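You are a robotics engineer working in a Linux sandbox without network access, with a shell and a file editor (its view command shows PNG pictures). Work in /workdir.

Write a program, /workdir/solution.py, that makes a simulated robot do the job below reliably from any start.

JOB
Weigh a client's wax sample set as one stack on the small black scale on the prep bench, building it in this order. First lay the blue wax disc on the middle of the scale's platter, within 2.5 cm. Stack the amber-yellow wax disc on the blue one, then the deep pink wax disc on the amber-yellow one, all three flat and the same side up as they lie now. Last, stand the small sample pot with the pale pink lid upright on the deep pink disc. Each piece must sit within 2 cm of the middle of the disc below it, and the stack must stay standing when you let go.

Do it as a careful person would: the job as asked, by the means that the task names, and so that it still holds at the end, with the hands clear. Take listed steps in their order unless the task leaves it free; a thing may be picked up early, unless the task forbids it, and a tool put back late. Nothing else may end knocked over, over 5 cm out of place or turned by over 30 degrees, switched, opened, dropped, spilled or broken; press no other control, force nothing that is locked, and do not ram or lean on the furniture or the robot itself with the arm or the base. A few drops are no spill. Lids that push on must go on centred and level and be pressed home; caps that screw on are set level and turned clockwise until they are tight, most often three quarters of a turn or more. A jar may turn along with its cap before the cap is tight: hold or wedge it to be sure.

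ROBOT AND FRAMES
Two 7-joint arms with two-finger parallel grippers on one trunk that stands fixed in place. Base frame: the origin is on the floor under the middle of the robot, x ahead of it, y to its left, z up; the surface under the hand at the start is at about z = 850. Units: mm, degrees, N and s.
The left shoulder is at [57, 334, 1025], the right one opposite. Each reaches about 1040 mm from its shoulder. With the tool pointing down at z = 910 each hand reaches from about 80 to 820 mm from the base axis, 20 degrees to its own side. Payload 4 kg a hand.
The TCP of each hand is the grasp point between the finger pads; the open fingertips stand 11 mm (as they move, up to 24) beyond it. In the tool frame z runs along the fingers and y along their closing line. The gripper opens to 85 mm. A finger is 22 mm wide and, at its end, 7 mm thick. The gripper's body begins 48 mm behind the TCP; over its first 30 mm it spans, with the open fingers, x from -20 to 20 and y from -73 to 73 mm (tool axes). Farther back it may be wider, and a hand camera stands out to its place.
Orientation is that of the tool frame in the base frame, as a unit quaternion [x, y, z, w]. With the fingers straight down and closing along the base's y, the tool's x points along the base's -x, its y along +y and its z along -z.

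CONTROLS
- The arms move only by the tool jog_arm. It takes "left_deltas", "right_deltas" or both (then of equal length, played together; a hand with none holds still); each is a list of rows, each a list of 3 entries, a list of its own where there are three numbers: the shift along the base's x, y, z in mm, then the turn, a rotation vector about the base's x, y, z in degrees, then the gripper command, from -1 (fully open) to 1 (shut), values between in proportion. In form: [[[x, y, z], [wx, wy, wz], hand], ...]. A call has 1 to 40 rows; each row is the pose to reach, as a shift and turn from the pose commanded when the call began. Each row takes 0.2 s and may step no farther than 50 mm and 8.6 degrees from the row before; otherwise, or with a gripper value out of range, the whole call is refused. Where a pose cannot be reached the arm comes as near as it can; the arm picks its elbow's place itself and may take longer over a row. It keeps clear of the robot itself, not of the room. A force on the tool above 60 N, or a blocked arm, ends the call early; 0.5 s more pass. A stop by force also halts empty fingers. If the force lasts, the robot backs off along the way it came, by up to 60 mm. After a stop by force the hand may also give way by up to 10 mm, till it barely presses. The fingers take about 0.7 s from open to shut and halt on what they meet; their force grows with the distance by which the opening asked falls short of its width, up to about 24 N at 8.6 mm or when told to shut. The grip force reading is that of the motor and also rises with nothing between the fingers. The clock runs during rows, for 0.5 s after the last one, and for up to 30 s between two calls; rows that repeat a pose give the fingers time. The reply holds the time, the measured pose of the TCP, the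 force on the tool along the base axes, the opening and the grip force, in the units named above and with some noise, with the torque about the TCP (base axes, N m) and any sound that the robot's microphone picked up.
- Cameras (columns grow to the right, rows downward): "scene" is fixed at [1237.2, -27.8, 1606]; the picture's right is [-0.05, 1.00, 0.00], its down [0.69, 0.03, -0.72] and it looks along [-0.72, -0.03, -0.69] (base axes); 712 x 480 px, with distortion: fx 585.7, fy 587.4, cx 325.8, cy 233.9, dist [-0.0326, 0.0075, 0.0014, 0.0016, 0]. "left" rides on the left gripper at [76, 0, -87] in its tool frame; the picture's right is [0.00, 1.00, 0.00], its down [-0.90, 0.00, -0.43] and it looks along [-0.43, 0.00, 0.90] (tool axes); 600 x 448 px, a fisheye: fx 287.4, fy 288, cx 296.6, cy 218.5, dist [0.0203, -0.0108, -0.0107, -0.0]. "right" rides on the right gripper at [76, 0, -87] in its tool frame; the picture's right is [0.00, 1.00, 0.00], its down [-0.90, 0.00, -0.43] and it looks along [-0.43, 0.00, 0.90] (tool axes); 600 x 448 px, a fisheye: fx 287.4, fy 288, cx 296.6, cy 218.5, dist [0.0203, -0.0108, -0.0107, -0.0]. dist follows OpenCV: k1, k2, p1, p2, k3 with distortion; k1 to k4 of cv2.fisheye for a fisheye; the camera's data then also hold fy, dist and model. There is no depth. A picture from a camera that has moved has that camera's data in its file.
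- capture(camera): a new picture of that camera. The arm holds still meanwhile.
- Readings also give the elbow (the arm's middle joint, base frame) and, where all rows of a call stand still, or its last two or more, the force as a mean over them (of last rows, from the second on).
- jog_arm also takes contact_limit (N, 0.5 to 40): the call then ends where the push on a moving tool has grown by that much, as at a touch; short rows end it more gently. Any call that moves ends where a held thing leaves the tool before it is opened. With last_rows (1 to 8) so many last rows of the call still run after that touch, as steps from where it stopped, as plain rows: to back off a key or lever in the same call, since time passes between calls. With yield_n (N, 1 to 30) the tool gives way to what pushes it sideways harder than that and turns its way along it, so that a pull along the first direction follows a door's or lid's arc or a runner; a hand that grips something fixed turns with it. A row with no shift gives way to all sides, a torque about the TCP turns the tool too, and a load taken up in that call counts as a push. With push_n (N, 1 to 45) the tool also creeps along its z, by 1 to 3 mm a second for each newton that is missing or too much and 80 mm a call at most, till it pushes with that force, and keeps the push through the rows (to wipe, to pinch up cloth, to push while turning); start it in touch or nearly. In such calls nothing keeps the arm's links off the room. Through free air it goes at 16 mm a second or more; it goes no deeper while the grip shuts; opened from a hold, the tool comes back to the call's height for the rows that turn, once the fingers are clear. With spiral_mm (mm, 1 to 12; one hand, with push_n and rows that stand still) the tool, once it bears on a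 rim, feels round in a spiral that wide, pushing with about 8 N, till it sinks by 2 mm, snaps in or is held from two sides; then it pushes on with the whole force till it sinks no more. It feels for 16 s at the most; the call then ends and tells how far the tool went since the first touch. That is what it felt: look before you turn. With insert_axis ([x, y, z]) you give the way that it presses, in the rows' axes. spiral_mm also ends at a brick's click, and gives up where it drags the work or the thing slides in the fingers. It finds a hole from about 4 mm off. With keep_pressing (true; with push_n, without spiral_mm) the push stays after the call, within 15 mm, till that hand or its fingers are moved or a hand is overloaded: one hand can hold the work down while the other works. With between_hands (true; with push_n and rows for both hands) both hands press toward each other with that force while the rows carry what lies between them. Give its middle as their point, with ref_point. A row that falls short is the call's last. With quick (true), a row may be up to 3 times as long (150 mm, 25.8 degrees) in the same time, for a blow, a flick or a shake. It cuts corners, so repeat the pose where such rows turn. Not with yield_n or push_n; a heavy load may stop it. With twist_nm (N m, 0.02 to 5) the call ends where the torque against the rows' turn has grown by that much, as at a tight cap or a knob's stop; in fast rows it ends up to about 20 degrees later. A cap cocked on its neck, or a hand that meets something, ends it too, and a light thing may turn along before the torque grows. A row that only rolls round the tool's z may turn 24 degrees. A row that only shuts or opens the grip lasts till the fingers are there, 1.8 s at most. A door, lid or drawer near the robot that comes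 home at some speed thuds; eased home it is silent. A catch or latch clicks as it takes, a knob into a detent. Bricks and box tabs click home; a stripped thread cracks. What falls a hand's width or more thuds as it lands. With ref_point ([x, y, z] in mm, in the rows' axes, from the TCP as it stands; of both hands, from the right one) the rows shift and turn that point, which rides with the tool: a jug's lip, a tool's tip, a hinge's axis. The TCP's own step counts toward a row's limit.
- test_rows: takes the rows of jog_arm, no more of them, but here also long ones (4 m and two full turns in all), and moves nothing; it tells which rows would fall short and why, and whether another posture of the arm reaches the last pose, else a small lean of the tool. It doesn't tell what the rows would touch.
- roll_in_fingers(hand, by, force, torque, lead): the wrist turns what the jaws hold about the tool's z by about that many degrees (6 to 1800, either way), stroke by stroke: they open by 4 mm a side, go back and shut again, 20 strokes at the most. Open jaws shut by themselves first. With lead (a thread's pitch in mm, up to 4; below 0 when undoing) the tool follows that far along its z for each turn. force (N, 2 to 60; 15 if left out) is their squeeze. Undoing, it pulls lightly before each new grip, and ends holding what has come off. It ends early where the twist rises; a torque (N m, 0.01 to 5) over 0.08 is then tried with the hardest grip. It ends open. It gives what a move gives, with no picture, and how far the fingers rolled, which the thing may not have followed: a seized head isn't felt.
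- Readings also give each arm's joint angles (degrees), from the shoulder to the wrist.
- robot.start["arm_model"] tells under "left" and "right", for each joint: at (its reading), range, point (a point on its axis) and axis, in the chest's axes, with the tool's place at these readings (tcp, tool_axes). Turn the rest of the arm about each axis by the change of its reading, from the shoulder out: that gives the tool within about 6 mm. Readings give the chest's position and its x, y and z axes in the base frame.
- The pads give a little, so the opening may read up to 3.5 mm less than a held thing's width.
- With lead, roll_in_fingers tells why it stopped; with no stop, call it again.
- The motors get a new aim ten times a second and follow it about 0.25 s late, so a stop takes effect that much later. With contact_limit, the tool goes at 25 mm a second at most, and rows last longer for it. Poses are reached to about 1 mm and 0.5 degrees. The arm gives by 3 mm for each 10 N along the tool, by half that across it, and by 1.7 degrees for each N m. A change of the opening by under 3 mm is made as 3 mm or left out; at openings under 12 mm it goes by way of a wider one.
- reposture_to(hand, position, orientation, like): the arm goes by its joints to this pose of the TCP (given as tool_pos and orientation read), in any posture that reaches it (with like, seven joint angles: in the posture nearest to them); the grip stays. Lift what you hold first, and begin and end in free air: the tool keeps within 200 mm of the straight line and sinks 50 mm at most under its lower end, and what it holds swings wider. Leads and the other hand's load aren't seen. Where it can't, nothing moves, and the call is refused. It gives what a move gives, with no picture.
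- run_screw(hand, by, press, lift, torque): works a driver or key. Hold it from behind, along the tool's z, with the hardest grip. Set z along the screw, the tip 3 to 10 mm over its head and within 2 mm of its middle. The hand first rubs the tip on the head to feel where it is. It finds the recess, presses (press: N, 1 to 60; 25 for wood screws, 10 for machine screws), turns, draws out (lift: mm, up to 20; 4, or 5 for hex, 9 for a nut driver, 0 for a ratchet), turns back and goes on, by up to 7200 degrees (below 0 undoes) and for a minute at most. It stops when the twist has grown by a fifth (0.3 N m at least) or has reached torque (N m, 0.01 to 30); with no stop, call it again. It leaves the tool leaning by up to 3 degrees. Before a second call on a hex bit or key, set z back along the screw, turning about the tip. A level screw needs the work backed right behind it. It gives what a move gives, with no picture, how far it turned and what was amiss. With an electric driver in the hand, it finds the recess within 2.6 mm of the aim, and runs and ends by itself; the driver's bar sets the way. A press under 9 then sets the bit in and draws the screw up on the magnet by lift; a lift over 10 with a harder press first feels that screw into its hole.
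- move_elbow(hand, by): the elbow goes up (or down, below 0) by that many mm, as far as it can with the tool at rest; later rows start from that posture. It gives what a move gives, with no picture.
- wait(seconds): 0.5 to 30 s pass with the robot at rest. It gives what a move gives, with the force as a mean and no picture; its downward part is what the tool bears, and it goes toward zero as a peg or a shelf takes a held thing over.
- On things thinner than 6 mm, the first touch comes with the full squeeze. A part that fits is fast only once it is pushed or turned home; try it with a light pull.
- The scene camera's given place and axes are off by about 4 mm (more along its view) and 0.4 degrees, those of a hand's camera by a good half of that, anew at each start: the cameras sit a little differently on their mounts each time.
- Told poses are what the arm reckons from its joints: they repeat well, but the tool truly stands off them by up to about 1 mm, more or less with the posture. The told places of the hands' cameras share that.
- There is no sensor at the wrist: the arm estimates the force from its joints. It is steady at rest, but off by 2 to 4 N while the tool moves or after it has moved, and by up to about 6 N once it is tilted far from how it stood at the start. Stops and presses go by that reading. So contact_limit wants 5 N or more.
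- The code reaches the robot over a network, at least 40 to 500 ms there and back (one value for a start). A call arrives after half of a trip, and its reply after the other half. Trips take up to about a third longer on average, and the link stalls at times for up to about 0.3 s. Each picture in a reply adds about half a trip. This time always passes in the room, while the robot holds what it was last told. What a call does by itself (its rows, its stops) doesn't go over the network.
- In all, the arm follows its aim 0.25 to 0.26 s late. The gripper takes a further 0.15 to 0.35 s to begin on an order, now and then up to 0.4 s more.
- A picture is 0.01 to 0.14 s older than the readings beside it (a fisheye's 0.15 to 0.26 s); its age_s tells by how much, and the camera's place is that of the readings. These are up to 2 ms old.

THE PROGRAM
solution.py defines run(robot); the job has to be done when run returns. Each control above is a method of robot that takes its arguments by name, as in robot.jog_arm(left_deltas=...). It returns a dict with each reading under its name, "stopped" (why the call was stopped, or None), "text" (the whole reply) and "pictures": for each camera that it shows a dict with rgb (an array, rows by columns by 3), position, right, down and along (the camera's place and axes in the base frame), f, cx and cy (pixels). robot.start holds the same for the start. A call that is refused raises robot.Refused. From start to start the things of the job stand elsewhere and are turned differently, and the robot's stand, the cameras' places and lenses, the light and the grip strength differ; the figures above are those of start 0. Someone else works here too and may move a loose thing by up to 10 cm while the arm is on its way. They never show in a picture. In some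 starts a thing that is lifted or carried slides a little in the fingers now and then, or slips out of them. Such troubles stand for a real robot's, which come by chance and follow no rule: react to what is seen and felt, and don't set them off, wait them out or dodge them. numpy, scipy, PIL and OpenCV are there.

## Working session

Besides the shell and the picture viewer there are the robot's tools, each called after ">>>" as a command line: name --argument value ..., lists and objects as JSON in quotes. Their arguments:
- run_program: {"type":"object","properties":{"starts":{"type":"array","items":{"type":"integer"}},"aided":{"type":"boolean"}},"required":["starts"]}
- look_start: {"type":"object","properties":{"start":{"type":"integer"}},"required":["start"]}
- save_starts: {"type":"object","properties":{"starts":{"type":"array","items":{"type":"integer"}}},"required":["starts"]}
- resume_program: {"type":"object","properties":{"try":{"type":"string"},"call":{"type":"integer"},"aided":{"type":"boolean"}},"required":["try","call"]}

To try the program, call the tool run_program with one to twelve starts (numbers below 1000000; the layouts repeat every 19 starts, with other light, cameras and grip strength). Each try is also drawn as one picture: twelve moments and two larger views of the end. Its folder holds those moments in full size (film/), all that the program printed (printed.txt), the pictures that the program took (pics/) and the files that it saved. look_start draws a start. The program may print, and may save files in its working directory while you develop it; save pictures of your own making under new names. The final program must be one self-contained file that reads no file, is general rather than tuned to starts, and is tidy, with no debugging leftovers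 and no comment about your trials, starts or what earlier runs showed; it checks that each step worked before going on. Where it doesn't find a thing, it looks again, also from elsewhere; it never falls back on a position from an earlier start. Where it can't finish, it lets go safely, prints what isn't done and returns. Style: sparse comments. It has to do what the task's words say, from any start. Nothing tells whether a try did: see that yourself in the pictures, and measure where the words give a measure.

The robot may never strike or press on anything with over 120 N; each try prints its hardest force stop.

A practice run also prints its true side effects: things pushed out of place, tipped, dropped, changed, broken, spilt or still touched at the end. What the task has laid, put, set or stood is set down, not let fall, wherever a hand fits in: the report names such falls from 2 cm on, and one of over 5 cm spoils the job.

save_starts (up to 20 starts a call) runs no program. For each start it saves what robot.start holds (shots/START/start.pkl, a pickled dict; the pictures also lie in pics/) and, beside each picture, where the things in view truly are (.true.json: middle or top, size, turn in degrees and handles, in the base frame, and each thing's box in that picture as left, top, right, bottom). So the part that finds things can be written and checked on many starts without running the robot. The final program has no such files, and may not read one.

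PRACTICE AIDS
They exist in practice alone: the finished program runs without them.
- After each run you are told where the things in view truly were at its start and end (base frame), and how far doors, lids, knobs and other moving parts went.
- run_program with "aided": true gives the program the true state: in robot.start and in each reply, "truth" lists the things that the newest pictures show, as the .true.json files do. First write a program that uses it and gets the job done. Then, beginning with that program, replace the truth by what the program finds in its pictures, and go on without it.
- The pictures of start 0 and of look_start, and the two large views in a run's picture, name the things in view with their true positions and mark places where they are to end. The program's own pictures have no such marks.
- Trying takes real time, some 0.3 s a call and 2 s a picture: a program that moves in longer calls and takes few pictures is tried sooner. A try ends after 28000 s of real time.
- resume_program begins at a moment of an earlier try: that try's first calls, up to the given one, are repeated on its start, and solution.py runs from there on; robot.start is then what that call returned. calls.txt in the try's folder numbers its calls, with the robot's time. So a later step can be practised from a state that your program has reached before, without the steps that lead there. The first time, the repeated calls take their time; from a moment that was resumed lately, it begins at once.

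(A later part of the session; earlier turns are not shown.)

View /workdir/dev/h.png

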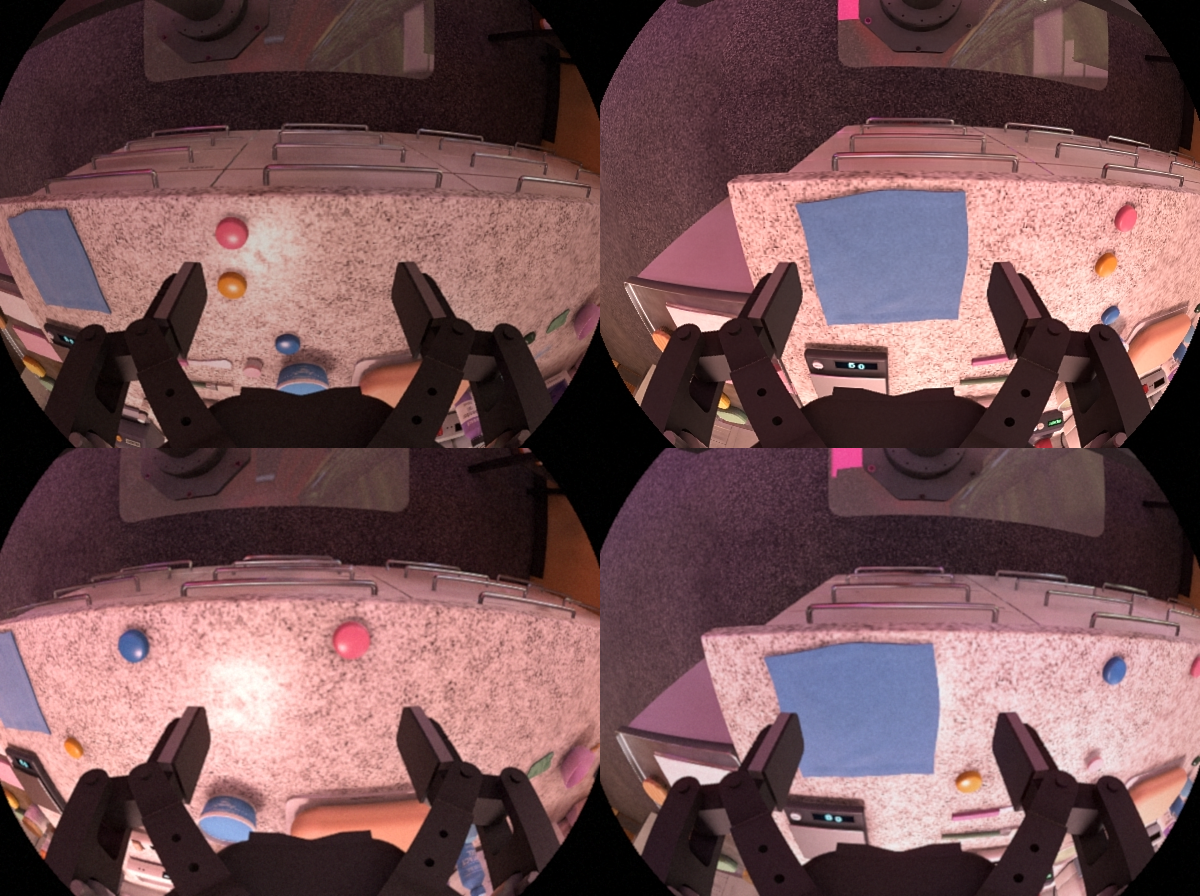

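```bash
cd /workdir; cat > solution.py <<'E'
import numpy as np, pickle
from scipy.spatial.transform import Rotation as Rot

def attitude(yaw, lean):
    y, l = np.radians([yaw, lean])
    z = np.array([np.sin(l)*np.cos(y), np.sin(l)*np.sin(y), -np.cos(l)])
    x = np.array([np.cos(l)*np.cos(y), np.cos(l)*np.sin(y), np.sin(l)])
    return Rot.from_matrix(np.c_[x, np.cross(z, x), z])

class Arm:
    def __init__(s, robot, side):
        s.robot, s.side, s.r, s.g = robot, side, robot.start, -1.0
    @property
    def pos(s): return np.array(s.r[s.side+'_tool_pos'], float)
    @property
    def rot(s): return Rot.from_quat(s.r[s.side+'_orientation'])
    def jog(s, rows, **k):
        s.r = s.robot.jog_arm(**{s.side+'_deltas': rows}, **k)
        print(s.side, s.r['time_s'], s.r['stopped'], s.pos, s.r[s.side+'_orientation'], s.r[s.side+'_opening'], s.r[s.side+'_grip_force'], s.r[s.side+'_ft_force'], s.r[s.side+'_joint angles'], list(s.r.get('pictures', {})))
    def move(s, p, R=None, step=35, **k):
        d = np.array(p)-s.pos
        w = np.zeros(3) if R is None else (R*s.rot.inv()).as_rotvec(degrees=True)
        n = int(max(np.linalg.norm(d)/step, np.linalg.norm(w)/7))+1
        s.jog([[(d*i/n).tolist(), (w*i/n).tolist(), s.g] for i in range(1, n+1)], **k)
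    def grip(s, g):
        s.g = g
        s.jog([[[0,0,0],[0,0,0],g]]*2)
    def flip(s, sign):
        s.jog([[[0,0,0],[0,0,sign*180*i/9], s.g] for i in range(1,10)])

def run(robot):
    T = {t['name']: t for t in robot.start['truth']}
    R = Arm(robot, 'right'); L = Arm(robot, 'left')
    log = []
    def cap(c, tag):
        r = robot.capture(camera=c); log.append((tag, c, r)); return r
    L.move([350, 520, 1150])
    R.flip(-1)
    print(R.r['text'])
    pan = np.array(T['bench scale pan']['top'], float)
    sh = np.array([60, -335.])
    yawp = np.degrees(np.arctan2(*(pan[:2]-sh)[::-1]))
    lean = 30
    R.move(pan+[-60, 0, 130], attitude(yawp, lean)); cap('right', 'scale'); cap('scene', 'scale')
    top = pan[2]
    for n in ['azulene wax tablet', 'honey wax tablet', 'rose wax tablet', 'sample pot of cream']:
        c = np.array(T[n]['centre'], float); w, _, h = T[n]['size']
        yaw = np.degrees(np.arctan2(*(c[:2]-sh)[::-1]))
        u = np.array([np.cos(np.radians(yaw)), np.sin(np.radians(yaw)), 0])
        g = np.r_[c[:2], 850+28]-6*u
        R.g = 1-2*62/85
        R.move(g+[0,0,110]-30*u, attitude(yaw, lean)); cap('right', n+' hover')
        R.move(g+[0,0,35]); cap('right', n+' low')
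        R.move(g, step=10, contact_limit=8); cap('right', n+' at')
        R.grip(1); print(R.r['text']); cap('right', n+' gripped')
        R.move(g+[0,0,40]); cap('right', n+' lifted'); cap('scene', n+' lifted')
        u = np.array([np.cos(np.radians(yawp)), np.sin(np.radians(yawp)), 0])
        p = np.r_[pan[:2], top+28]-6*u
        R.move(p+[0,0,15]-55*u, attitude(yawp, lean)); cap('right', n+' before')
        R.move(p+[0,0,12]); cap('right', n+' over')
        R.move(p+[0,0,-3], step=3, contact_limit=5); print(R.r['text']); cap('right', n+' down')
        R.grip(1-2*62/85); cap('right', n+' released')
        R.move(p+[0,0,60]-30*u); cap('right', n+' after'); r = cap('scene', n+' after')
        print([t for t in r['truth'] if 'tablet' in t['name'] or 'pot' in t['name']])
        top += h
    pickle.dump([(t, c, dict(r)) for t, c, r in log], open('log.pkl', 'wb'))
E
```

```text
(no output)
```

>>> run_program --starts '[0]' --aided true

```text
start 0: the program ran to its end; ended at 116 s after 93 calls; force stops 0; side effects: none; picture: runs/002_start0/film.png
truly, at the start (base frame, mm): azulene wax tablet middle [522.0, 136.0, 858.0], turned -109.0 degrees; bench scale pan top [810.0, -270.0, 883.0], turned -90.0 degrees; honey wax tablet middle [529.0, 38.0, 858.0], turned -104.0 degrees; rose wax tablet middle [439.0, 129.0, 858.0], turned -6.0 degrees; sample pot of cream middle [622.0, 188.0, 859.0], turned -109.0 degrees; bench cloth middle [537.0, -198.0, 853.0], its own corners [[647.0, -291.0, 853.0], [632.0, -94.0, 854.0], [434.0, -108.0, 853.0], [449.0, -305.0, 853.0]], 100% lying open; open tub of contact gel middle [760.0, 240.0, 875.0], turned -90.0 degrees; prep bench second-row stack top drawer middle [617.0, 322.0,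 698.0], slid to -0.0 (shut 0.0, open 343.0); bench scale tare button middle [724.0, -316.0, 875.0], slid to -0.0 (shut 0.0, open 3.0); practice belly pad middle [810.0, 460.0, 880.0], turned -90.0 degrees; gel spatula middle [740.0, 30.0, 855.0], turned 94.0 degrees
truly, at the end (base frame, mm): azulene wax tablet middle [617.0, -25.0, 858.0], turned -132.0 degrees; bench scale pan top [810.0, -270.0, 882.0], turned -90.0 degrees; honey wax tablet middle [811.0, -270.0, 890.0], turned -138.0 degrees; rose wax tablet middle [485.0, 76.0, 858.0], turned 3.0 degrees; sample pot of cream middle [811.0, -268.0, 908.0], turned -149.0 degrees; bench scale platter middle [812.0, -270.0, 880.0], slid to 0.5 (shut 0.0, open 6.0); bench scale middle [793.0, -270.0, 861.0], turned -90.0 degrees; bench scale tare button middle [724.0, -316.0, 875.0], slid to -0.0 (shut 0.0, open 3.0); vial of black lash tint middle [950.0, -140.0, 883.0], turned -110.0 degrees; bench cloth middle [537.0, -198.0, 853.0], its own corners [[647.0, -291.0, 853.0], [632.0, -94.0, 854.0], [434.0, -108.0, 853.0], [449.0, -305.0, 853.0]], 100% lying open; gel spatula middle [740.0, 30.0, 855.0], turned 94.0 degrees; label printer print button middle [1105.0, -280.0, 942.0], slid to -0.0 (shut 0.0, open 3.0); compress cloth middle [739.0, -546.0, 818.0], its own corners [[682.0, -676.0, 815.0], [686.0, -675.0, 821.0], [690.0, -417.0, 821.0], [685.0, -417.0, 815.0]], 51% lying open; cordless firming wand power switch middle [910.0, 8.0, 882.0], turned to -7.0 degrees (shut -7.0, open 7.0); clay brush middle [815.0, 20.0, 856.0], turned 87.0 degrees; cordless firming wand middle [910.0, 21.0, 866.0], turned -90.0 degrees
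truly, parts that move: prep bench second-row stack top drawer slides from 0 (shut) to 343 (open) mm: -0 at the start, -0 to -0 on the way, -0 at the end; bench scale tare button slides from 0 (shut) to 3 (open) mm: -0 at the start, -0 to -0 on the way, -0 at the end; bench scale platter slides from 0 (shut) to 6 (open) mm: 0.4 at the start, 0.4 to 0.6 on the way, 0.5 at the end; cordless firming wand power switch turns from -7 (shut) to 7 (open) degrees: -7 at the start, -7 to -7 on the way, -7 at the end; prep bench end stack top drawer slides from 0 (shut) to 343 (open) mm: 0 at the start, 0 to 0 on the way, 0 at the end; label printer print button slides from 0 (shut) to 3 (open) mm: -0 at the start, -0 to -0 on the way, -0 at the end; prep bench second-row stack second drawer slides from 0 (shut) to 343 (open) mm: 0 at the start, 0 to 0 on the way, 0 at the end; prep bench end stack second drawer slides from 0 (shut) to 343 (open) mm: 0 at the start, 0 to 0 on the way, 0 at the end
p_force: 23.6
right_joint angles: [60.6, 54.5, 39.0, 68.2, -49.3, 41.0, 30.8]
right_elbow: [234.9, -33.0, 1266.1]
right joints allow a turn about the tool's z of: [210.0, -210.0]
chest position: [-0.1, 0.1, 1025.0]
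chest axes: [[1.0, 0.0, 0.0], [0.0, 1.0, 0.0], [0.0, 0.0, 1.0]]
right 103.0 None [617.7 184.  917.7] [0.899, 0.354, 0.241, -0.093] 30.3 23.5 [-1.3, 3.2, -0.8] [60.9, 52.2, 40.9, 65.4, -46.4, 45.6, 27.6] []
right 107.4 None [ 749.  -275.3  974. ] [0.965, 0.041, 0.259, -0.011] 30.3 23.7 [-1.8, 1.8, -1.8] [31.2, 42.7, 50.8, 78.4, -50.1, 48.1, 34.2] []
right 109.1 None [ 804.1 -270.3  970.7] [0.965, 0.041, 0.259, -0.011] 30.3 24.0 [-1.7, 1.8, -1.2] [26.2, 49.6, 49.6, 64.3, -49.8, 53.4, 28.2] []
right 111.3 None [ 804.2 -271.3  955.3] [0.965, 0.041, 0.259, -0.011] 30.3 23.3 [0.1, 1.0, -2.4] [26.1, 50.3, 48.6, 65.7, -50.5, 51.4, 29.4] []
time_s: 111.3
left_tool_pos: [349.8, 519.9, 1149.9]
left_orientation: [0.001, 1.0, -0.001, 0.001]
left_ft_force: [1.2, -0.4, 0.2]
left_moment: [-0.14, 0.15, -0.2]
left_opening: 85.2
left_grip_force: 0.0
left_joint angles: [-90.4, 32.4, -101.3, 81.3, 32.6, 103.3, 175.6]
left_elbow: [46.0, 550.1, 1382.9]
right_tool_pos: [804.2, -271.3, 955.3]
right_orientation: [0.965, 0.041, 0.259, -0.011]
right_ft_force: [0.1, 1.0, -2.4]
right_moment: [-0.33, 0.01, -0.02]
right_opening: 30.3
right_grip_force: 23.3
right_joint angles: [26.1, 50.3, 48.6, 65.7, -50.5, 51.4, 29.4]
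right_elbow: [357.0, -193.1, 1289.9]
right joints allow a turn about the tool's z of: [210.0, -200.0]
chest position: [-0.1, 0.1, 1025.0]
chest axes: [[1.0, 0.0, 0.0], [0.0, 1.0, 0.0], [0.0, 0.0, 1.0]]
right 113.4 None [ 804.5 -271.   956. ] [0.965, 0.041, 0.259, -0.01] 62.1 0.1 [0.1, 1.0, -2.3] [26.1, 50.2, 48.6, 65.7, -50.5, 51.4, 29.3] []
right 115.2 None [ 773.6 -273.  1020. ] [0.965, 0.041, 0.259, -0.011] 62.1 0.1 [0.2, 0.2, -1.9] [29.2, 43.8, 52.6, 67.2, -47.2, 56.6, 27.9] []
[{'name': 'azulene wax tablet', 'centre': [617.0, -25.0, 858.0], 'size': [41.0, 41.0, 16.0], 'yaw': -132.0, 'tilt': 0, 'foot_top_z': [850.0, 866.0]}, {'name': 'honey wax tablet', 'centre': [811.0, -270.0, 890.0], 'size': [41.0, 41.0, 16.0], 'yaw': -138.0, 'tilt': 0, 'foot_top_z': [882.0, 898.0]}, {'name': 'rose wax tablet', 'centre': [485.0, 76.0, 858.0], 'size': [41.0, 41.0, 16.0], 'yaw': 3.0, 'tilt': 0, 'foot_top_z': [850.0, 866.0]}, {'name': 'sample pot of cream', 'centre': [811.0, -268.0, 908.0], 'size': [31.0, 31.0, 19.0], 'yaw': -149.0, 'tilt': 0, 'foot_top_z': [898.0, 917.0]}]
```

```bash
cd /workdir; ls runs/002_start0 runs/002_start0/pics | head -30; grep -E "^(right|left) [0-9]" runs/002_start0/printed.txt | cut -c1-170
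```

```text
runs/002_start0:
calls.txt
film
film.png
log.pkl
pics
printed.txt
solution.py

runs/002_start0/pics:
000_left.json
000_left.png
000_right.json
000_right.png
000_scene.json
000_scene.png
005_right.json
005_right.png
006_scene.json
006_scene.png
008_right.json
008_right.png
011_right.json
011_right.png
013_right.json
013_right.png
016_right.json
016_right.png
018_right.json
018_right.png
left 2.5 None [ 349.8  520.2 1150.2] [0.001, 1.0, -0.003, 0.002] 85.2 0.1 [1.5, -1.0, 0.2] [-90.5, 32.5, -101.4, 81.2, 32.5, 103.2, 175.7] []
right 6.0 None [ 434.1 -149.8 1135.9] [1.0, -0.002, 0.002, -0.002] 85.2 0.0 [-0.1, 0.1, -2.5] [71.9, 22.6, 72.8, 75.8, -21.9, 96.5, -3.3] []
right 9.7 None [ 750.  -269.1 1012.7] [0.965, 0.044, 0.257, -0.01] 85.2 0.0 [-0.6, 0.2, -1.8] [33.2, 42.0, 55.6, 73.8, -49.0, 54.5, 31.2] []
right 14.8 None [497.2 108.9 988.1] [0.891, 0.373, 0.239, -0.098] 62.4 0.1 [0.0, -0.2, -0.3] [76.3, 31.9, 49.2, 92.6, -43.5, 41.0, 34.8] []
right 16.8 None [517.5 131.8 913.1] [0.891, 0.373, 0.239, -0.098] 62.4 0.0 [0.7, 1.1, -1.1] [70.5, 39.9, 41.6, 92.4, -52.0, 33.7, 41.2] []
right 20.1 None [517.4 132.6 877.9] [0.891, 0.373, 0.239, -0.098] 62.4 0.2 [-1.3, 1.8, -2.0] [67.8, 42.1, 36.6, 94.3, -55.7, 28.6, 45.5] []
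right 22.7 None [517.5 132.6 877.8] [0.891, 0.373, 0.239, -0.098] 39.3 23.4 [-1.3, 1.8, -2.1] [67.7, 42.1, 36.6, 94.3, -55.7, 28.6, 45.5] []
right 24.3 None [517.5 131.  917.8] [0.891, 0.373, 0.238, -0.097] 39.3 24.2 [-1.7, 3.2, -2.9] [70.8, 39.7, 42.3, 92.1, -51.5, 34.5, 40.8] []
right 27.4 stopped in row 8 (right hand): the held thing left the tool; the commanded pose is now the measured one [642.7 -87.9 922. ] [0.945, 0.2, 0.254, -0.055] 0.0 16.
right 30.0 None [ 804.  -270.1  922.7] [0.945, 0.2, 0.253, -0.055] 0.0 17.3 [-0.2, 4.0, -1.5] [17.6, 51.5, 40.2, 65.4, -57.5, 53.8, 55.8] []
right 32.2 None [ 803.8 -270.7  908.4] [0.945, 0.199, 0.255, -0.054] 0.0 14.4 [0.0, 2.0, -0.9] [17.5, 52.2, 39.3, 66.7, -58.3, 51.9, 57.2] []
right 34.4 None [ 803.7 -270.9  908.5] [0.945, 0.199, 0.255, -0.054] 62.4 0.0 [-0.3, 1.7, -1.2] [17.5, 52.2, 39.3, 66.8, -58.3, 51.8, 57.2] []
right 36.7 None [ 774.1 -273.1  970.7] [0.945, 0.2, 0.254, -0.055] 62.4 0.0 [-0.6, 1.0, -1.4] [19.9, 45.3, 42.6, 69.4, -54.9, 56.4, 55.1] []
right 40.9 None [500.9  15.6 987.7] [0.912, 0.317, 0.246, -0.085] 62.4 0.1 [-1.3, 1.8, -1.3] [73.5, 23.8, 49.4, 104.2, -39.8, 34.5, 35.2] []
right 42.9 None [524.5  33.8 912.6] [0.912, 0.318, 0.245, -0.084] 62.4 0.1 [0.9, 2.4, 1.2] [63.9, 32.5, 38.3, 104.6, -52.2, 26.5, 46.0] []
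right 45.5 None [524.   34.1 878.3] [0.912, 0.318, 0.245, -0.084] 62.4 0.1 [-0.2, 1.2, -0.7] [59.1, 34.7, 31.1, 106.6, -58.0, 20.7, 52.3] []
right 47.7 None [524.3  34.5 878.8] [0.912, 0.318, 0.246, -0.084] 38.1 23.8 [-0.1, 1.3, 1.1] [59.1, 34.7, 31.0, 106.6, -58.0, 20.6, 52.4] []
right 49.3 None [524.6  33.8 917.5] [0.912, 0.318, 0.245, -0.084] 38.1 24.1 [-0.8, -0.2, -1.8] [63.7, 31.9, 38.0, 104.2, -50.5, 26.8, 44.6] []
right 53.2 None [ 748.6 -275.1  942.1] [0.965, 0.042, 0.259, -0.014] 38.1 23.4 [0.0, 2.3, -3.5] [30.3, 44.1, 48.2, 81.4, -53.0, 43.7, 37.6] []
right 55.5 None [ 803.6 -270.6  940. ] [0.965, 0.042, 0.259, -0.014] 37.5 23.6 [-0.4, 2.1, -2.3] [26.5, 51.3, 49.2, 67.6, -53.5, 50.0, 31.9] []
right 57.9 None [ 803.8 -270.4  923.2] [0.965, 0.042, 0.259, -0.014] 37.5 24.1 [0.2, 1.9, -1.7] [26.3, 52.1, 48.0, 68.8, -54.3, 47.9, 33.1] []
right 60.1 None [ 803.9 -270.5  923.6] [0.965, 0.042, 0.259, -0.014] 61.5 0.0 [0.3, 1.7, -1.6] [26.3, 52.1, 48.0, 68.7, -54.3, 48.0, 33.1] []
right 62.3 None [ 774.  -272.7  986.6] [0.965, 0.042, 0.259, -0.014] 61.5 0.0 [0.0, 0.0, -3.1] [29.4, 45.5, 52.2, 71.0, -50.8, 52.9, 31.6] []
right 66.9 None [416.5 100.7 988.3] [0.874, 0.412, 0.233, -0.108] 61.5 0.1 [-1.5, 2.7, -2.6] [84.1, 23.1, 46.4, 103.8, -36.1, 34.0, 31.8] []
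right 68.7 None [435.6 124.8 913. ] [0.874, 0.412, 0.233, -0.109] 61.5 0.0 [-0.6, 1.1, -2.3] [74.5, 31.8, 35.3, 104.4, -48.5, 25.3, 42.5] []
right 71.2 None [435.  124.1 877.2] [0.874, 0.412, 0.233, -0.109] 61.5 0.1 [-2.6, 1.2, -2.0] [69.3, 34.2, 27.7, 106.5, -53.8, 19.1, 48.6] []
right 73.8 None [435.3 124.  878.1] [0.874, 0.412, 0.233, -0.109] 0.0 17.7 [-2.6, 1.3, -2.0] [69.3, 34.1, 27.8, 106.5, -53.8, 19.2, 48.6] []
right 76.1 None [435.6 124.7 916.7] [0.874, 0.412, 0.233, -0.109] 0.0 17.1 [-1.1, 2.3, -0.9] [74.3, 31.3, 34.9, 104.1, -46.9, 25.6, 41.2] []
right 81.5 None [ 749.2 -274.9  960.4] [0.965, 0.044, 0.259, -0.013] 0.0 17.4 [-0.9, 0.4, -1.8] [30.3, 42.9, 48.6, 79.7, -50.4, 45.8, 35.5] []
right 83.1 None [ 803.8 -270.5  954. ] [0.965, 0.044, 0.257, -0.012] 0.0 17.6 [0.1, 1.9, -2.0] [26.2, 50.5, 49.3, 65.8, -51.5, 51.9, 30.3] []
right 85.5 None [ 804.  -270.3  940.1] [0.965, 0.044, 0.259, -0.013] 0.0 17.1 [0.3, 1.6, -2.2] [26.1, 51.1, 48.3, 67.2, -52.4, 49.8, 31.4] []
right 88.6 None [ 804.1 -270.5  939.4] [0.965, 0.044, 0.259, -0.013] 62.1 0.1 [0.2, 1.8, -2.5] [26.1, 51.1, 48.2, 67.2, -52.4, 49.7, 31.5] []
right 90.4 None [ 773.7 -272.8 1002.5] [0.965, 0.044, 0.259, -0.013] 62.1 0.0 [1.7, 2.4, -2.8] [29.2, 44.5, 52.1, 69.3, -48.9, 54.6, 30.1] []
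right 94.8 None [596.4 162.9 988.5] [0.899, 0.353, 0.241, -0.091] 62.1 0.0 [0.2, 1.8, -3.0] [64.0, 45.1, 45.2, 67.2, -43.3, 51.5, 26.1] []
right 96.5 None [617.  184.4 913. ] [0.899, 0.353, 0.241, -0.093] 62.1 0.0 [-0.4, 1.4, -1.4] [60.9, 52.3, 40.3, 65.9, -46.5, 44.8, 27.8] []
right 99.1 None [617.9 183.4 877.7] [0.899, 0.353, 0.242, -0.092] 62.1 0.0 [-1.1, 2.4, 0.3] [60.6, 54.5, 39.1, 68.1, -49.3, 41.0, 30.8] []
right 101.4 None [617.6 183.4 878.1] [0.899, 0.353, 0.241, -0.093] 30.3 23.6 [-1.4, 2.2, 0.2] [60.6, 54.5, 39.0, 68.2, -49.3, 41.0, 30.8] []
right 103.0 None [617.7 184.  917.7] [0.899, 0.354, 0.241, -0.093] 30.3 23.5 [-1.3, 3.2, -0.8] [60.9, 52.2, 40.9, 65.4, -46.4, 45.6, 27.6] []
right 107.4 None [ 749.  -275.3  974. ] [0.965, 0.041, 0.259, -0.011] 30.3 23.7 [-1.8, 1.8, -1.8] [31.2, 42.7, 50.8, 78.4, -50.1, 48.1, 34.2] []
right 109.1 None [ 804.1 -270.3  970.7] [0.965, 0.041, 0.259, -0.011] 30.3 24.0 [-1.7, 1.8, -1.2] [26.2, 49.6, 49.6, 64.3, -49.8, 53.4, 28.2] []
right 111.3 None [ 804.2 -271.3  955.3] [0.965, 0.041, 0.259, -0.011] 30.3 23.3 [0.1, 1.0, -2.4] [26.1, 50.3, 48.6, 65.7, -50.5, 51.4, 29.4] []
right 113.4 None [ 804.5 -271.   956. ] [0.965, 0.041, 0.259, -0.01] 62.1 0.1 [0.1, 1.0, -2.3] [26.1, 50.2, 48.6, 65.7, -50.5, 51.4, 29.3] []
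right 115.2 None [ 773.6 -273.  1020. ] [0.965, 0.041, 0.259, -0.011] 62.1 0.1 [0.2, 0.2, -1.9] [29.2, 43.8, 52.6, 67.2, -47.2, 56.6, 27.9] []
```

View /workdir/runs/002_start0/film.png

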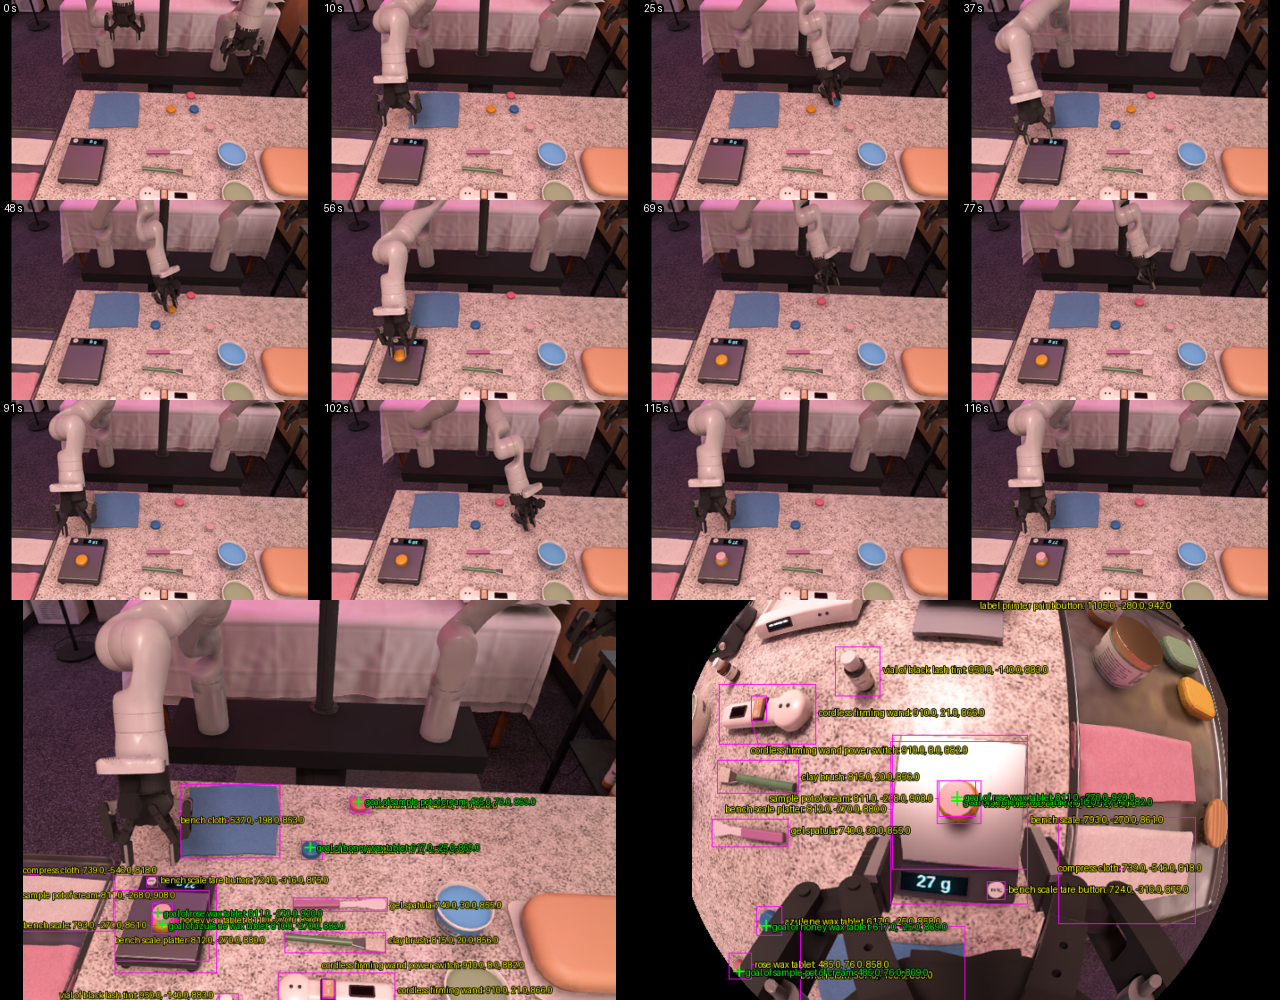

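```bash
cd /workdir; cat > dev/mont.py <<'E'
import sys,cv2,glob,numpy as np,os
def mont(files,out,cols=3,scale=1.0):
    ims=[]
    for f in files:
        im=cv2.imread(f); im=cv2.resize(im,(int(600*scale),int(448*scale)),interpolation=cv2.INTER_AREA)
        cv2.putText(im,'/'.join(f.split('/')[-3::2]),(3,14),0,0.45,(0,255,0),1); ims.append(im)
    while len(ims)%cols: ims.append(np.zeros_like(ims[0]))
    cv2.imwrite(out,np.vstack([np.hstack(ims[i:i+cols]) for i in range(0,len(ims),cols)]))
if __name__=='__main__':
    mont(sys.argv[4:],sys.argv[1],int(sys.argv[2]),float(sys.argv[3]))
E
python3 - <<'E'
import pickle
L=pickle.load(open('/workdir/runs/002_start0/log.pkl','rb'))
for t,c,r in L: print(t,c,r['time_s'],[(x['name'][:5],x['centre'],x['tilt']) for x in r['truth'] if ('tablet' in x['name'] or 'pot' in x['name']) and x['name'][:4]==t[:4]])
print(L[0][2].keys())
E
ls runs/002_start0/pics/*right.png | tr '\n' ' ' | sed 's/runs.002_start0.pics.//g'; P=runs/002_start0/pics; python3 dev/mont.py dev/a.png 3 1 $(ls $P/*right.png | sed -n '2,3p;5,6p;14p;19p')
```

```text
000_right.png 005_right.png 008_right.png 011_right.png 013_right.png 016_right.png 018_right.png 021_right.png 023_right.png 026_right.png 028_right.png 031_right.png 034_right.png 037_right.png 039_right.png 041_right.png 044_right.png 047_right.png 050_right.png 052_right.png 054_right.png 057_right.png 060_right.png 063_right.png 065_right.png 068_right.png 070_right.png 073_right.png 076_right.png 078_right.png 081_right.png 083_right.png 086_right.png 089_right.png 091_right.png 093_right.png 096_right.png 099_right.png 101_right.png 104_right.png 106_right.png 109_right.png Traceback (most recent call last):
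  File "<stdin>", line 3, in <module>
KeyError: 'time_s'
```

View /workdir/dev/a.png

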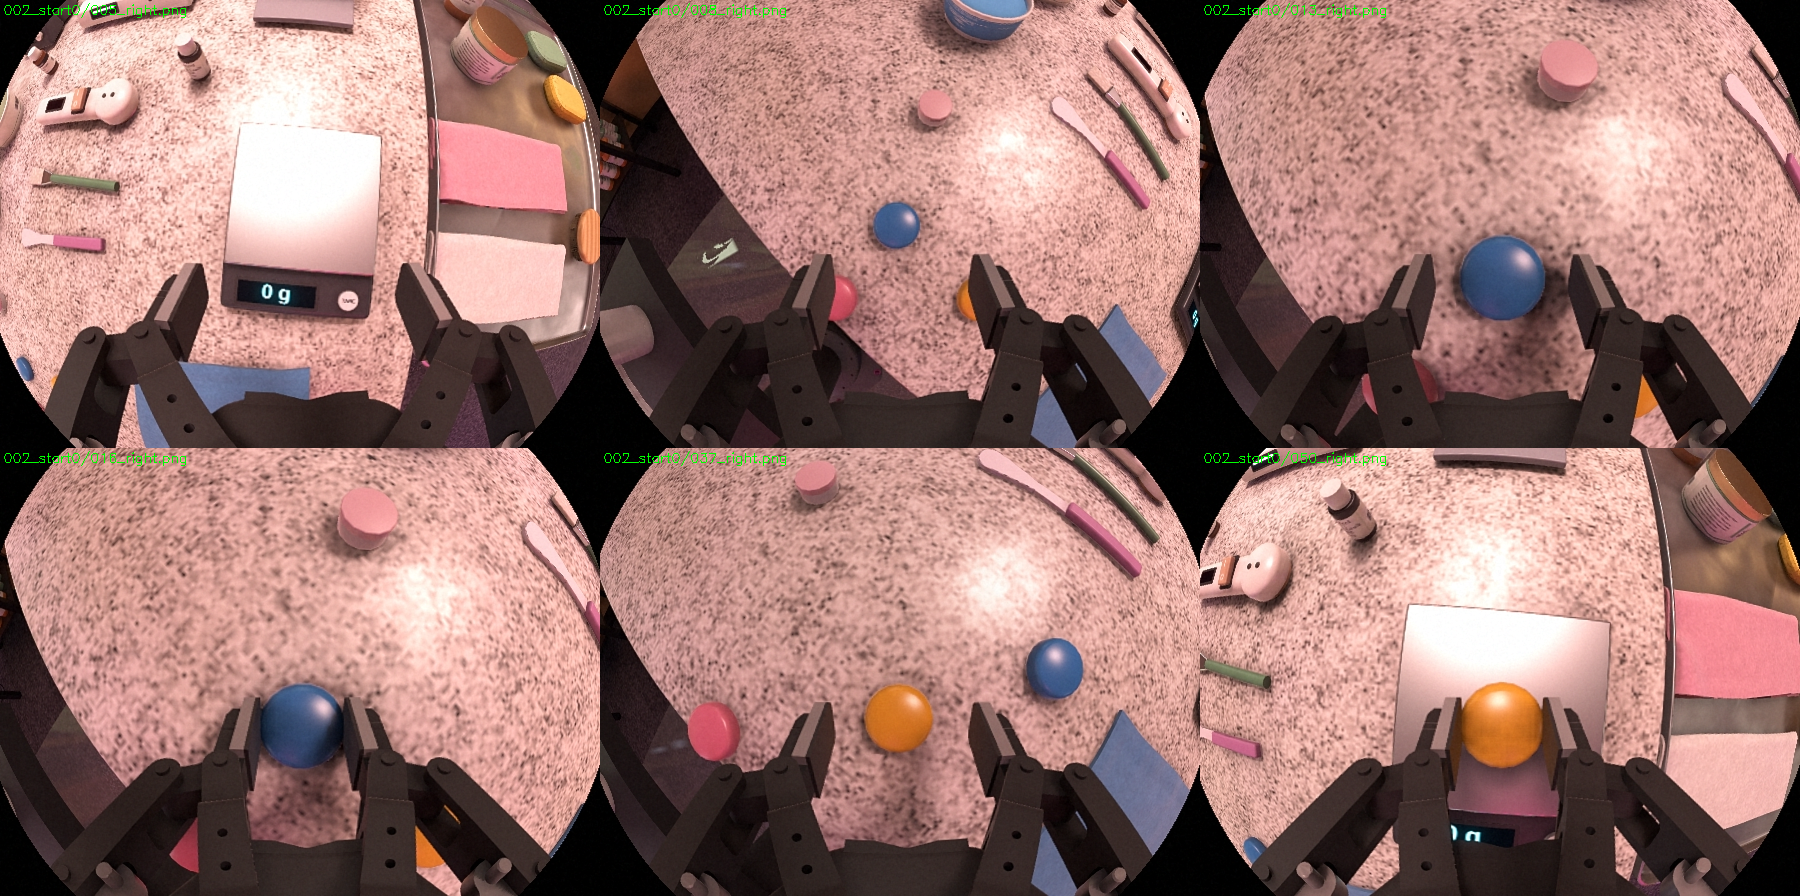

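```bash
cd /workdir; python3 - <<'E'
import pickle
L=pickle.load(open('/workdir/runs/002_start0/log.pkl','rb'))
for t,c,r in L: print(t,c,[(x['name'][:5],x['centre'],x['tilt']) for x in r['truth'] if ('tablet' in x['name'] or 'pot' in x['name']) and x['name'][:4]==t[:4]])
print(L[0][2].keys(), L[0][2]['text'])
E
P=runs/002_start0/pics; python3 dev/mont.py dev/a.png 3 1 $P/{086,089,096,101,104,109}_right.png; ls $P | grep -v -E "png|[a-z]{4,5}.json$" | head -3; sed -n 1,25p runs/002_start0/calls.txt | cut -c1-200
```

```text
scale right []
scale scene []
azulene wax tablet hover right [('azule', [522.0, 136.0, 858.0], 0)]
azulene wax tablet low right [('azule', [522.0, 136.0, 858.0], 0)]
azulene wax tablet at right [('azule', [522.0, 136.0, 858.0], 0)]
azulene wax tablet gripped right [('azule', [522.0, 136.0, 858.0], 0)]
azulene wax tablet lifted right [('azule', [522.0, 135.0, 899.0], 0)]
azulene wax tablet lifted scene [('azule', [522.0, 135.0, 899.0], 0)]
azulene wax tablet before right [('azule', [617.0, -25.0, 858.0], 0)]
azulene wax tablet over right [('azule', [617.0, -25.0, 858.0], 0)]
azulene wax tablet down right [('azule', [617.0, -25.0, 858.0], 0)]
azulene wax tablet released right [('azule', [617.0, -25.0, 858.0], 0)]
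azulene wax tablet after right [('azule', [617.0, -25.0, 858.0], 0)]
azulene wax tablet after scene [('azule', [617.0, -25.0, 858.0], 0)]
honey wax tablet hover right [('honey', [529.0, 38.0, 858.0], 0)]
honey wax tablet low right [('honey', [529.0, 38.0, 858.0], 0)]
honey wax tablet at right [('honey', [529.0, 38.0, 858.0], 0)]
honey wax tablet gripped right [('honey', [530.0, 38.0, 858.0], 0)]
honey wax tablet lifted right [('honey', [530.0, 37.0, 897.0], 0)]
honey wax tablet lifted scene [('honey', [530.0, 37.0, 897.0], 0)]
honey wax tablet before right [('honey', [755.0, -275.0, 921.0], 0)]
honey wax tablet over right [('honey', [810.0, -270.0, 919.0], 0)]
honey wax tablet down right [('honey', [810.0, -270.0, 903.0], 0)]
honey wax tablet released right [('honey', [811.0, -270.0, 891.0], 0)]
honey wax tablet after right [('honey', [811.0, -270.0, 891.0], 0)]
honey wax tablet after scene [('honey', [811.0, -270.0, 891.0], 0)]
rose wax tablet hover right [('rose ', [439.0, 129.0, 858.0], 0)]
rose wax tablet low right [('rose ', [483.0, 78.0, 858.0], 0)]
rose wax tablet at right [('rose ', [485.0, 76.0, 858.0], 0)]
rose wax tablet gripped right [('rose ', [485.0, 76.0, 858.0], 0)]
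rose wax tablet lifted right [('rose ', [485.0, 76.0, 858.0], 0)]
rose wax tablet lifted scene [('rose ', [485.0, 76.0, 858.0], 0)]
rose wax tablet before right [('rose ', [485.0, 76.0, 858.0], 0)]
rose wax tablet over right [('rose ', [485.0, 76.0, 858.0], 0)]
rose wax tablet down right [('rose ', [485.0, 76.0, 858.0], 0)]
rose wax tablet released right [('rose ', [485.0, 76.0, 858.0], 0)]
rose wax tablet after right [('rose ', [485.0, 76.0, 858.0], 0)]
rose wax tablet after scene [('rose ', [485.0, 76.0, 858.0], 0)]
sample pot of cream hover right [('sampl', [622.0, 188.0, 859.0], 0)]
sample pot of cream low right [('sampl', [622.0, 188.0, 859.0], 0)]
sample pot of cream at right [('sampl', [622.0, 188.0, 859.0], 0)]
sample pot of cream gripped right [('sampl', [623.0, 187.0, 860.0], 0)]
sample pot of cream lifted right [('sampl', [622.0, 188.0, 899.0], 0)]
sample pot of cream lifted scene [('sampl', [622.0, 188.0, 899.0], 0)]
sample pot of cream before right [('sampl', [755.0, -276.0, 955.0], 0)]
sample pot of cream over right [('sampl', [810.0, -270.0, 952.0], 0)]
sample pot of cream down right [('sampl', [810.0, -271.0, 937.0], 0)]
sample pot of cream released right [('sampl', [811.0, -268.0, 908.0], 0)]
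sample pot of cream after right [('sampl', [811.0, -268.0, 908.0], 0)]
sample pot of cream after scene [('sampl', [811.0, -268.0, 908.0], 0)]
dict_keys(['stopped', 'text', 'taken', 'truth', 'pictures']) taken
1 2.5 s jog_arm
2 6.0 s jog_arm
3 9.7 s jog_arm
4 10.0 s capture
5 10.4 s capture
6 14.8 s jog_arm
7 15.2 s capture
8 16.8 s jog_arm
9 17.1 s capture
10 20.1 s jog_arm
11 20.5 s capture
12 22.7 s jog_arm
13 23.0 s capture
14 24.3 s jog_arm
15 24.6 s capture
16 25.0 s capture
17 27.4 s jog_arm
18 27.7 s capture
19 30.0 s jog_arm
20 30.3 s capture
21 32.2 s jog_arm
22 32.5 s capture
23 34.4 s jog_arm
24 34.7 s capture
25 36.7 s jog_arm
```

View /workdir/dev/a.png

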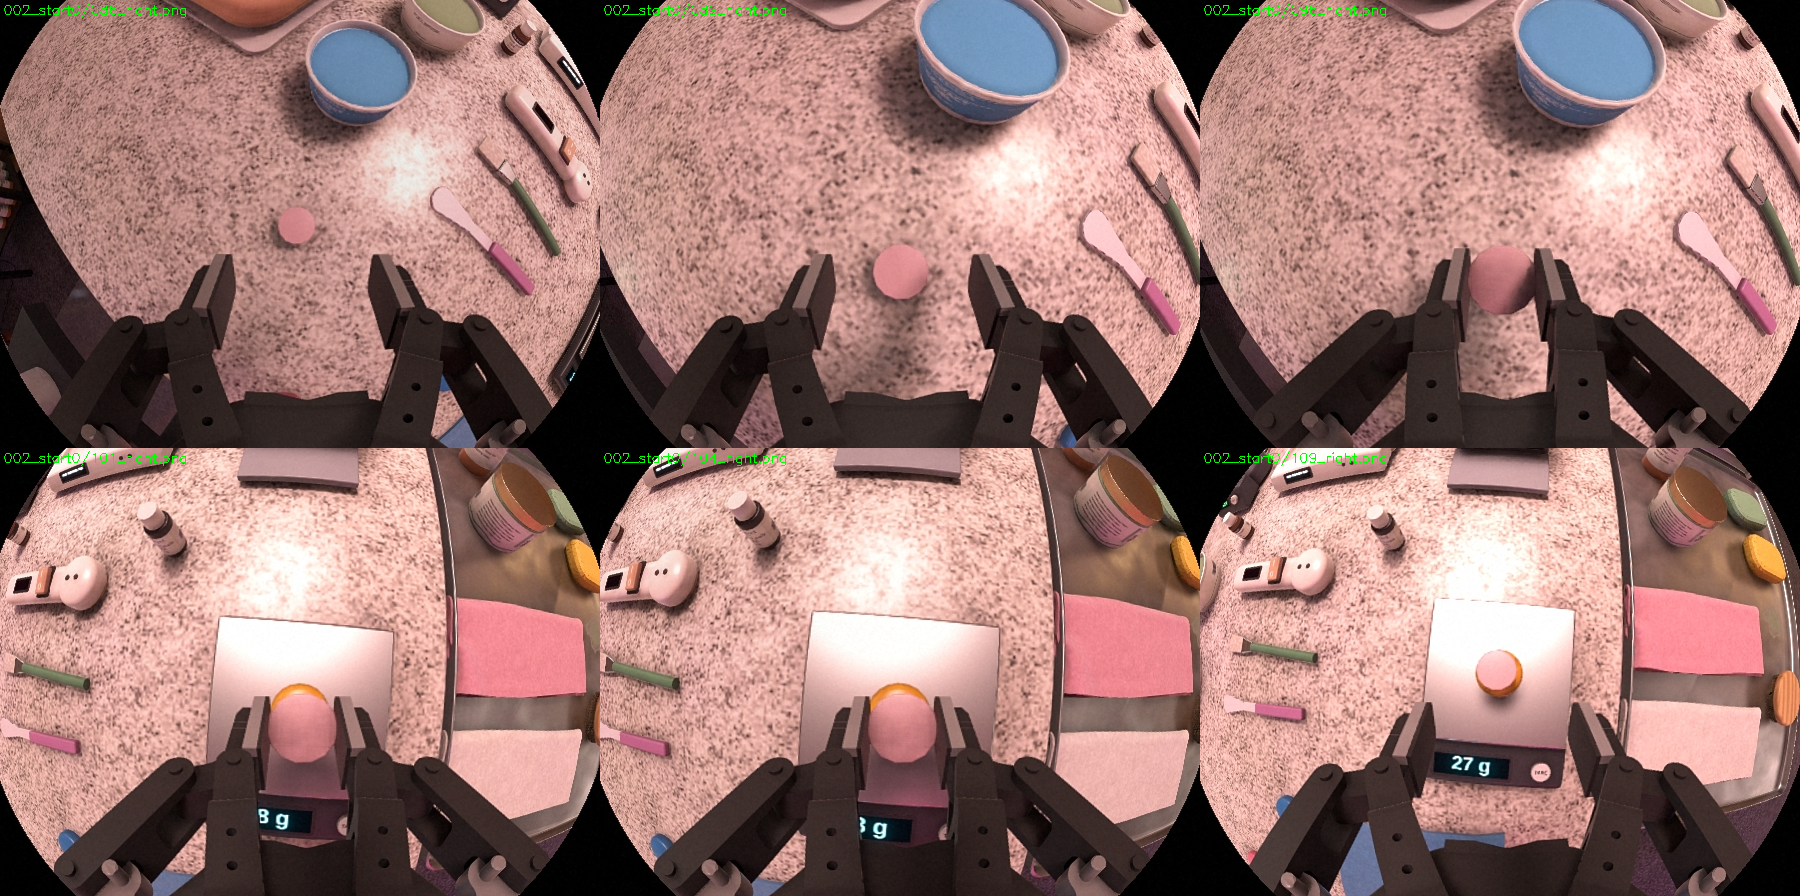

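```bash
cd /workdir; python3 - <<'E'
import pickle
for s in range(19):
    d=pickle.load(open(f'shots/{s}/start.pkl','rb'))
    print(s,d['left_joint angles'],d['right_joint angles'],d['left_orientation'],d['right_orientation'])
E
python3 - <<'E'
src=open('/workdir/solution.py').read()
src=src[:src.index('def run(robot)')]
src+='''
def run(robot):
    T = {t['name']: t for t in robot.start['truth']}
    R = Arm(robot, 'right'); L = Arm(robot, 'left')
    L.move([350, 520, 1150])
    R.flip(-1)
    for w, lean in ((55, 30), (40, 30), (30, 30), (40, 0)):
        R.g = 1-2*w/85
        R.move([560, 130, 910], attitude(30, lean))
        R.move([560, 130, 882], step=10)
        R.move([560, 130, 866], step=0.6, contact_limit=5)
        print(R.r['text'][:200])
        r = robot.wait(seconds=0.5); print('   wait', r['right_tool_pos'], r['right_ft_force'])
        R.move([560, 130, 910])
    c = np.array(T['honey wax tablet']['centre'], float)
    yaw = 20
    u = np.array([np.cos(np.radians(yaw)), np.sin(np.radians(yaw)), 0])
    g = np.r_[c[:2], 850+28]-5*u
    R.g = 1-2*56/85
    R.move(g+[0,0,40], attitude(yaw, 30))
    R.move(g, step=10, contact_limit=8); robot.capture(camera='right')
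    R.grip(1-2*31/85)
    R.move(g+[0,0,40]); robot.capture(camera='right')
    R.move([560, -20, 1100], attitude(70, 30))
    R.move([560, -20, 1100], attitude(70, 100))
    L.move([520, 330, 1150])
    L.r = robot.reposture_to(hand='left', position=[590, 70, 1100], orientation=attitude(-90, 90).as_quat().tolist())
    robot.capture(camera='left')
    R.move([560, -20, 1130], attitude(70, 130)); robot.capture(camera='left')
    R.move([560, -20, 1150], attitude(70, 60)); robot.capture(camera='left')
    R.move([560, -20, 1180], attitude(70, 30)); robot.capture(camera='left')
    robot.capture(camera='right')
'''
open('/workdir/solution.py','w').write(src)
E
```

```text
0 [-34.9, 25.5, -65.0, 83.8, 23.0, 85.2, 150.2] [4.2, 16.4, -30.5, 73.1, 8.2, 92.7, 146.7] [0.001, 1.0, -0.001, 0.0] [0.0, 1.0, 0.0, -0.001]
1 [-13.7, 21.3, -54.4, 86.1, 17.3, 81.5, 138.5] [6.9, 17.2, -28.4, 72.3, 8.0, 92.5, 146.0] [-0.001, 1.0, 0.0, 0.0] [0.0, 1.0, 0.0, -0.001]
2 [-54.8, 38.1, -103.2, 82.6, 38.3, 103.8, 139.0] [20.0, 22.4, -19.5, 71.4, 7.3, 87.3, 141.5] [0.0, 1.0, 0.0, 0.0] [0.0, 1.0, 0.0, 0.0]
3 [-28.3, 5.7, -46.7, 83.1, 4.1, 93.0, 161.9] [13.4, 21.1, -24.9, 79.3, 8.8, 81.4, 141.9] [0.0, 1.0, 0.0, 0.0] [0.0, 1.0, 0.0, 0.001]
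4 [58.6, 22.4, 82.0, 83.9, -22.1, 92.6, -158.3] [15.6, 24.5, -25.5, 81.3, 10.6, 76.6, 138.5] [0.0, 1.0, 0.0, 0.001] [0.0, 1.0, 0.0, 0.0]
5 [54.0, 19.6, 68.6, 89.5, -18.4, 83.4, -164.4] [38.0, 12.1, -1.9, 73.9, 0.4, 94.0, 140.1] [0.0, 1.0, 0.0, 0.0] [-0.001, 1.0, 0.0, 0.0]
6 [-41.2, 5.0, 4.6, 93.4, -0.4, 81.6, -134.1] [0.1, 21.4, -40.2, 83.2, 13.8, 80.4, 139.4] [0.0, 1.0, 0.0, 0.0] [0.0, 1.0, 0.0, 0.0]
7 [126.4, -30.9, 75.2, 92.8, 29.9, 95.1, 129.3] [25.5, 23.4, -13.8, 66.5, 5.5, 90.7, 141.9] [-0.001, 1.0, 0.0, 0.001] [-0.001, 1.0, 0.0, 0.001]
8 [-49.1, 14.6, -62.1, 83.4, 12.9, 89.6, 167.7] [46.7, 18.6, 2.4, 76.5, -0.8, 85.0, 135.8] [0.0, 1.0, 0.0, 0.0] [-0.001, 1.0, 0.0, 0.0]
9 [4.2, 16.8, -30.6, 76.5, 8.5, 88.9, 146.1] [-37.3, 34.2, -79.9, 83.6, 33.6, 89.6, 139.2] [-0.001, 1.0, 0.0, 0.0] [0.0, 1.0, 0.0, 0.001]
10 [-21.0, 22.6, -47.6, 80.4, 16.6, 84.2, 153.9] [-3.2, 16.2, -38.4, 75.3, 10.0, 91.8, 146.1] [-0.001, 1.0, 0.0, 0.0] [0.0, 1.0, 0.0, 0.001]
11 [-1.1, 11.8, -28.8, 80.6, 5.6, 88.9, 152.7] [6.8, 17.2, -28.6, 73.0, 8.1, 91.7, 146.0] [0.0, 1.0, -0.001, 0.001] [0.0, 1.0, 0.0, 0.001]
12 [119.9, -35.5, 82.6, 94.7, 35.2, 90.4, 141.3] [17.5, 22.3, -21.6, 76.4, 8.2, 82.8, 141.3] [0.0, 1.0, 0.0, 0.001] [0.0, 1.0, 0.0, 0.0]
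13 [125.3, -32.2, 68.9, 86.7, 30.8, 103.9, 128.3] [15.3, 20.4, -23.1, 71.0, 8.0, 90.1, 142.8] [-0.001, 1.0, -0.001, 0.001] [0.001, 1.0, -0.001, 0.001]
14 [35.6, 27.6, 67.3, 81.3, -25.3, 87.5, -149.6] [18.2, 22.8, -20.8, 78.1, 8.0, 80.5, 141.1] [0.0, 1.0, 0.0, 0.0] [-0.001, 1.0, 0.0, 0.001]
15 [-28.5, 15.7, -64.1, 78.1, 14.1, 94.7, 146.5] [4.6, 18.6, -33.0, 75.1, 10.0, 89.1, 143.6] [0.0, 1.0, 0.0, 0.0] [0.0, 1.0, 0.0, 0.0]
16 [3.1, 5.6, -14.7, 85.5, 1.4, 89.0, 162.3] [13.2, 19.2, -23.0, 76.4, 7.4, 85.9, 144.4] [0.0, 1.0, 0.0, 0.0] [0.0, 1.0, 0.0, 0.0]
17 [-2.4, 14.1, -33.0, 84.4, 7.7, 83.7, 149.4] [-4.3, 15.0, -37.8, 76.5, 9.1, 91.5, 147.7] [0.0, 1.0, 0.0, 0.001] [0.0, 1.0, 0.0, 0.0]
18 [17.8, 18.5, 38.7, 86.1, -11.6, 79.5, -158.4] [12.3, 22.4, -28.0, 78.8, 10.5, 81.3, 139.9] [0.0, 1.0, 0.0, 0.0] [0.0, 1.0, 0.0, 0.0]
```

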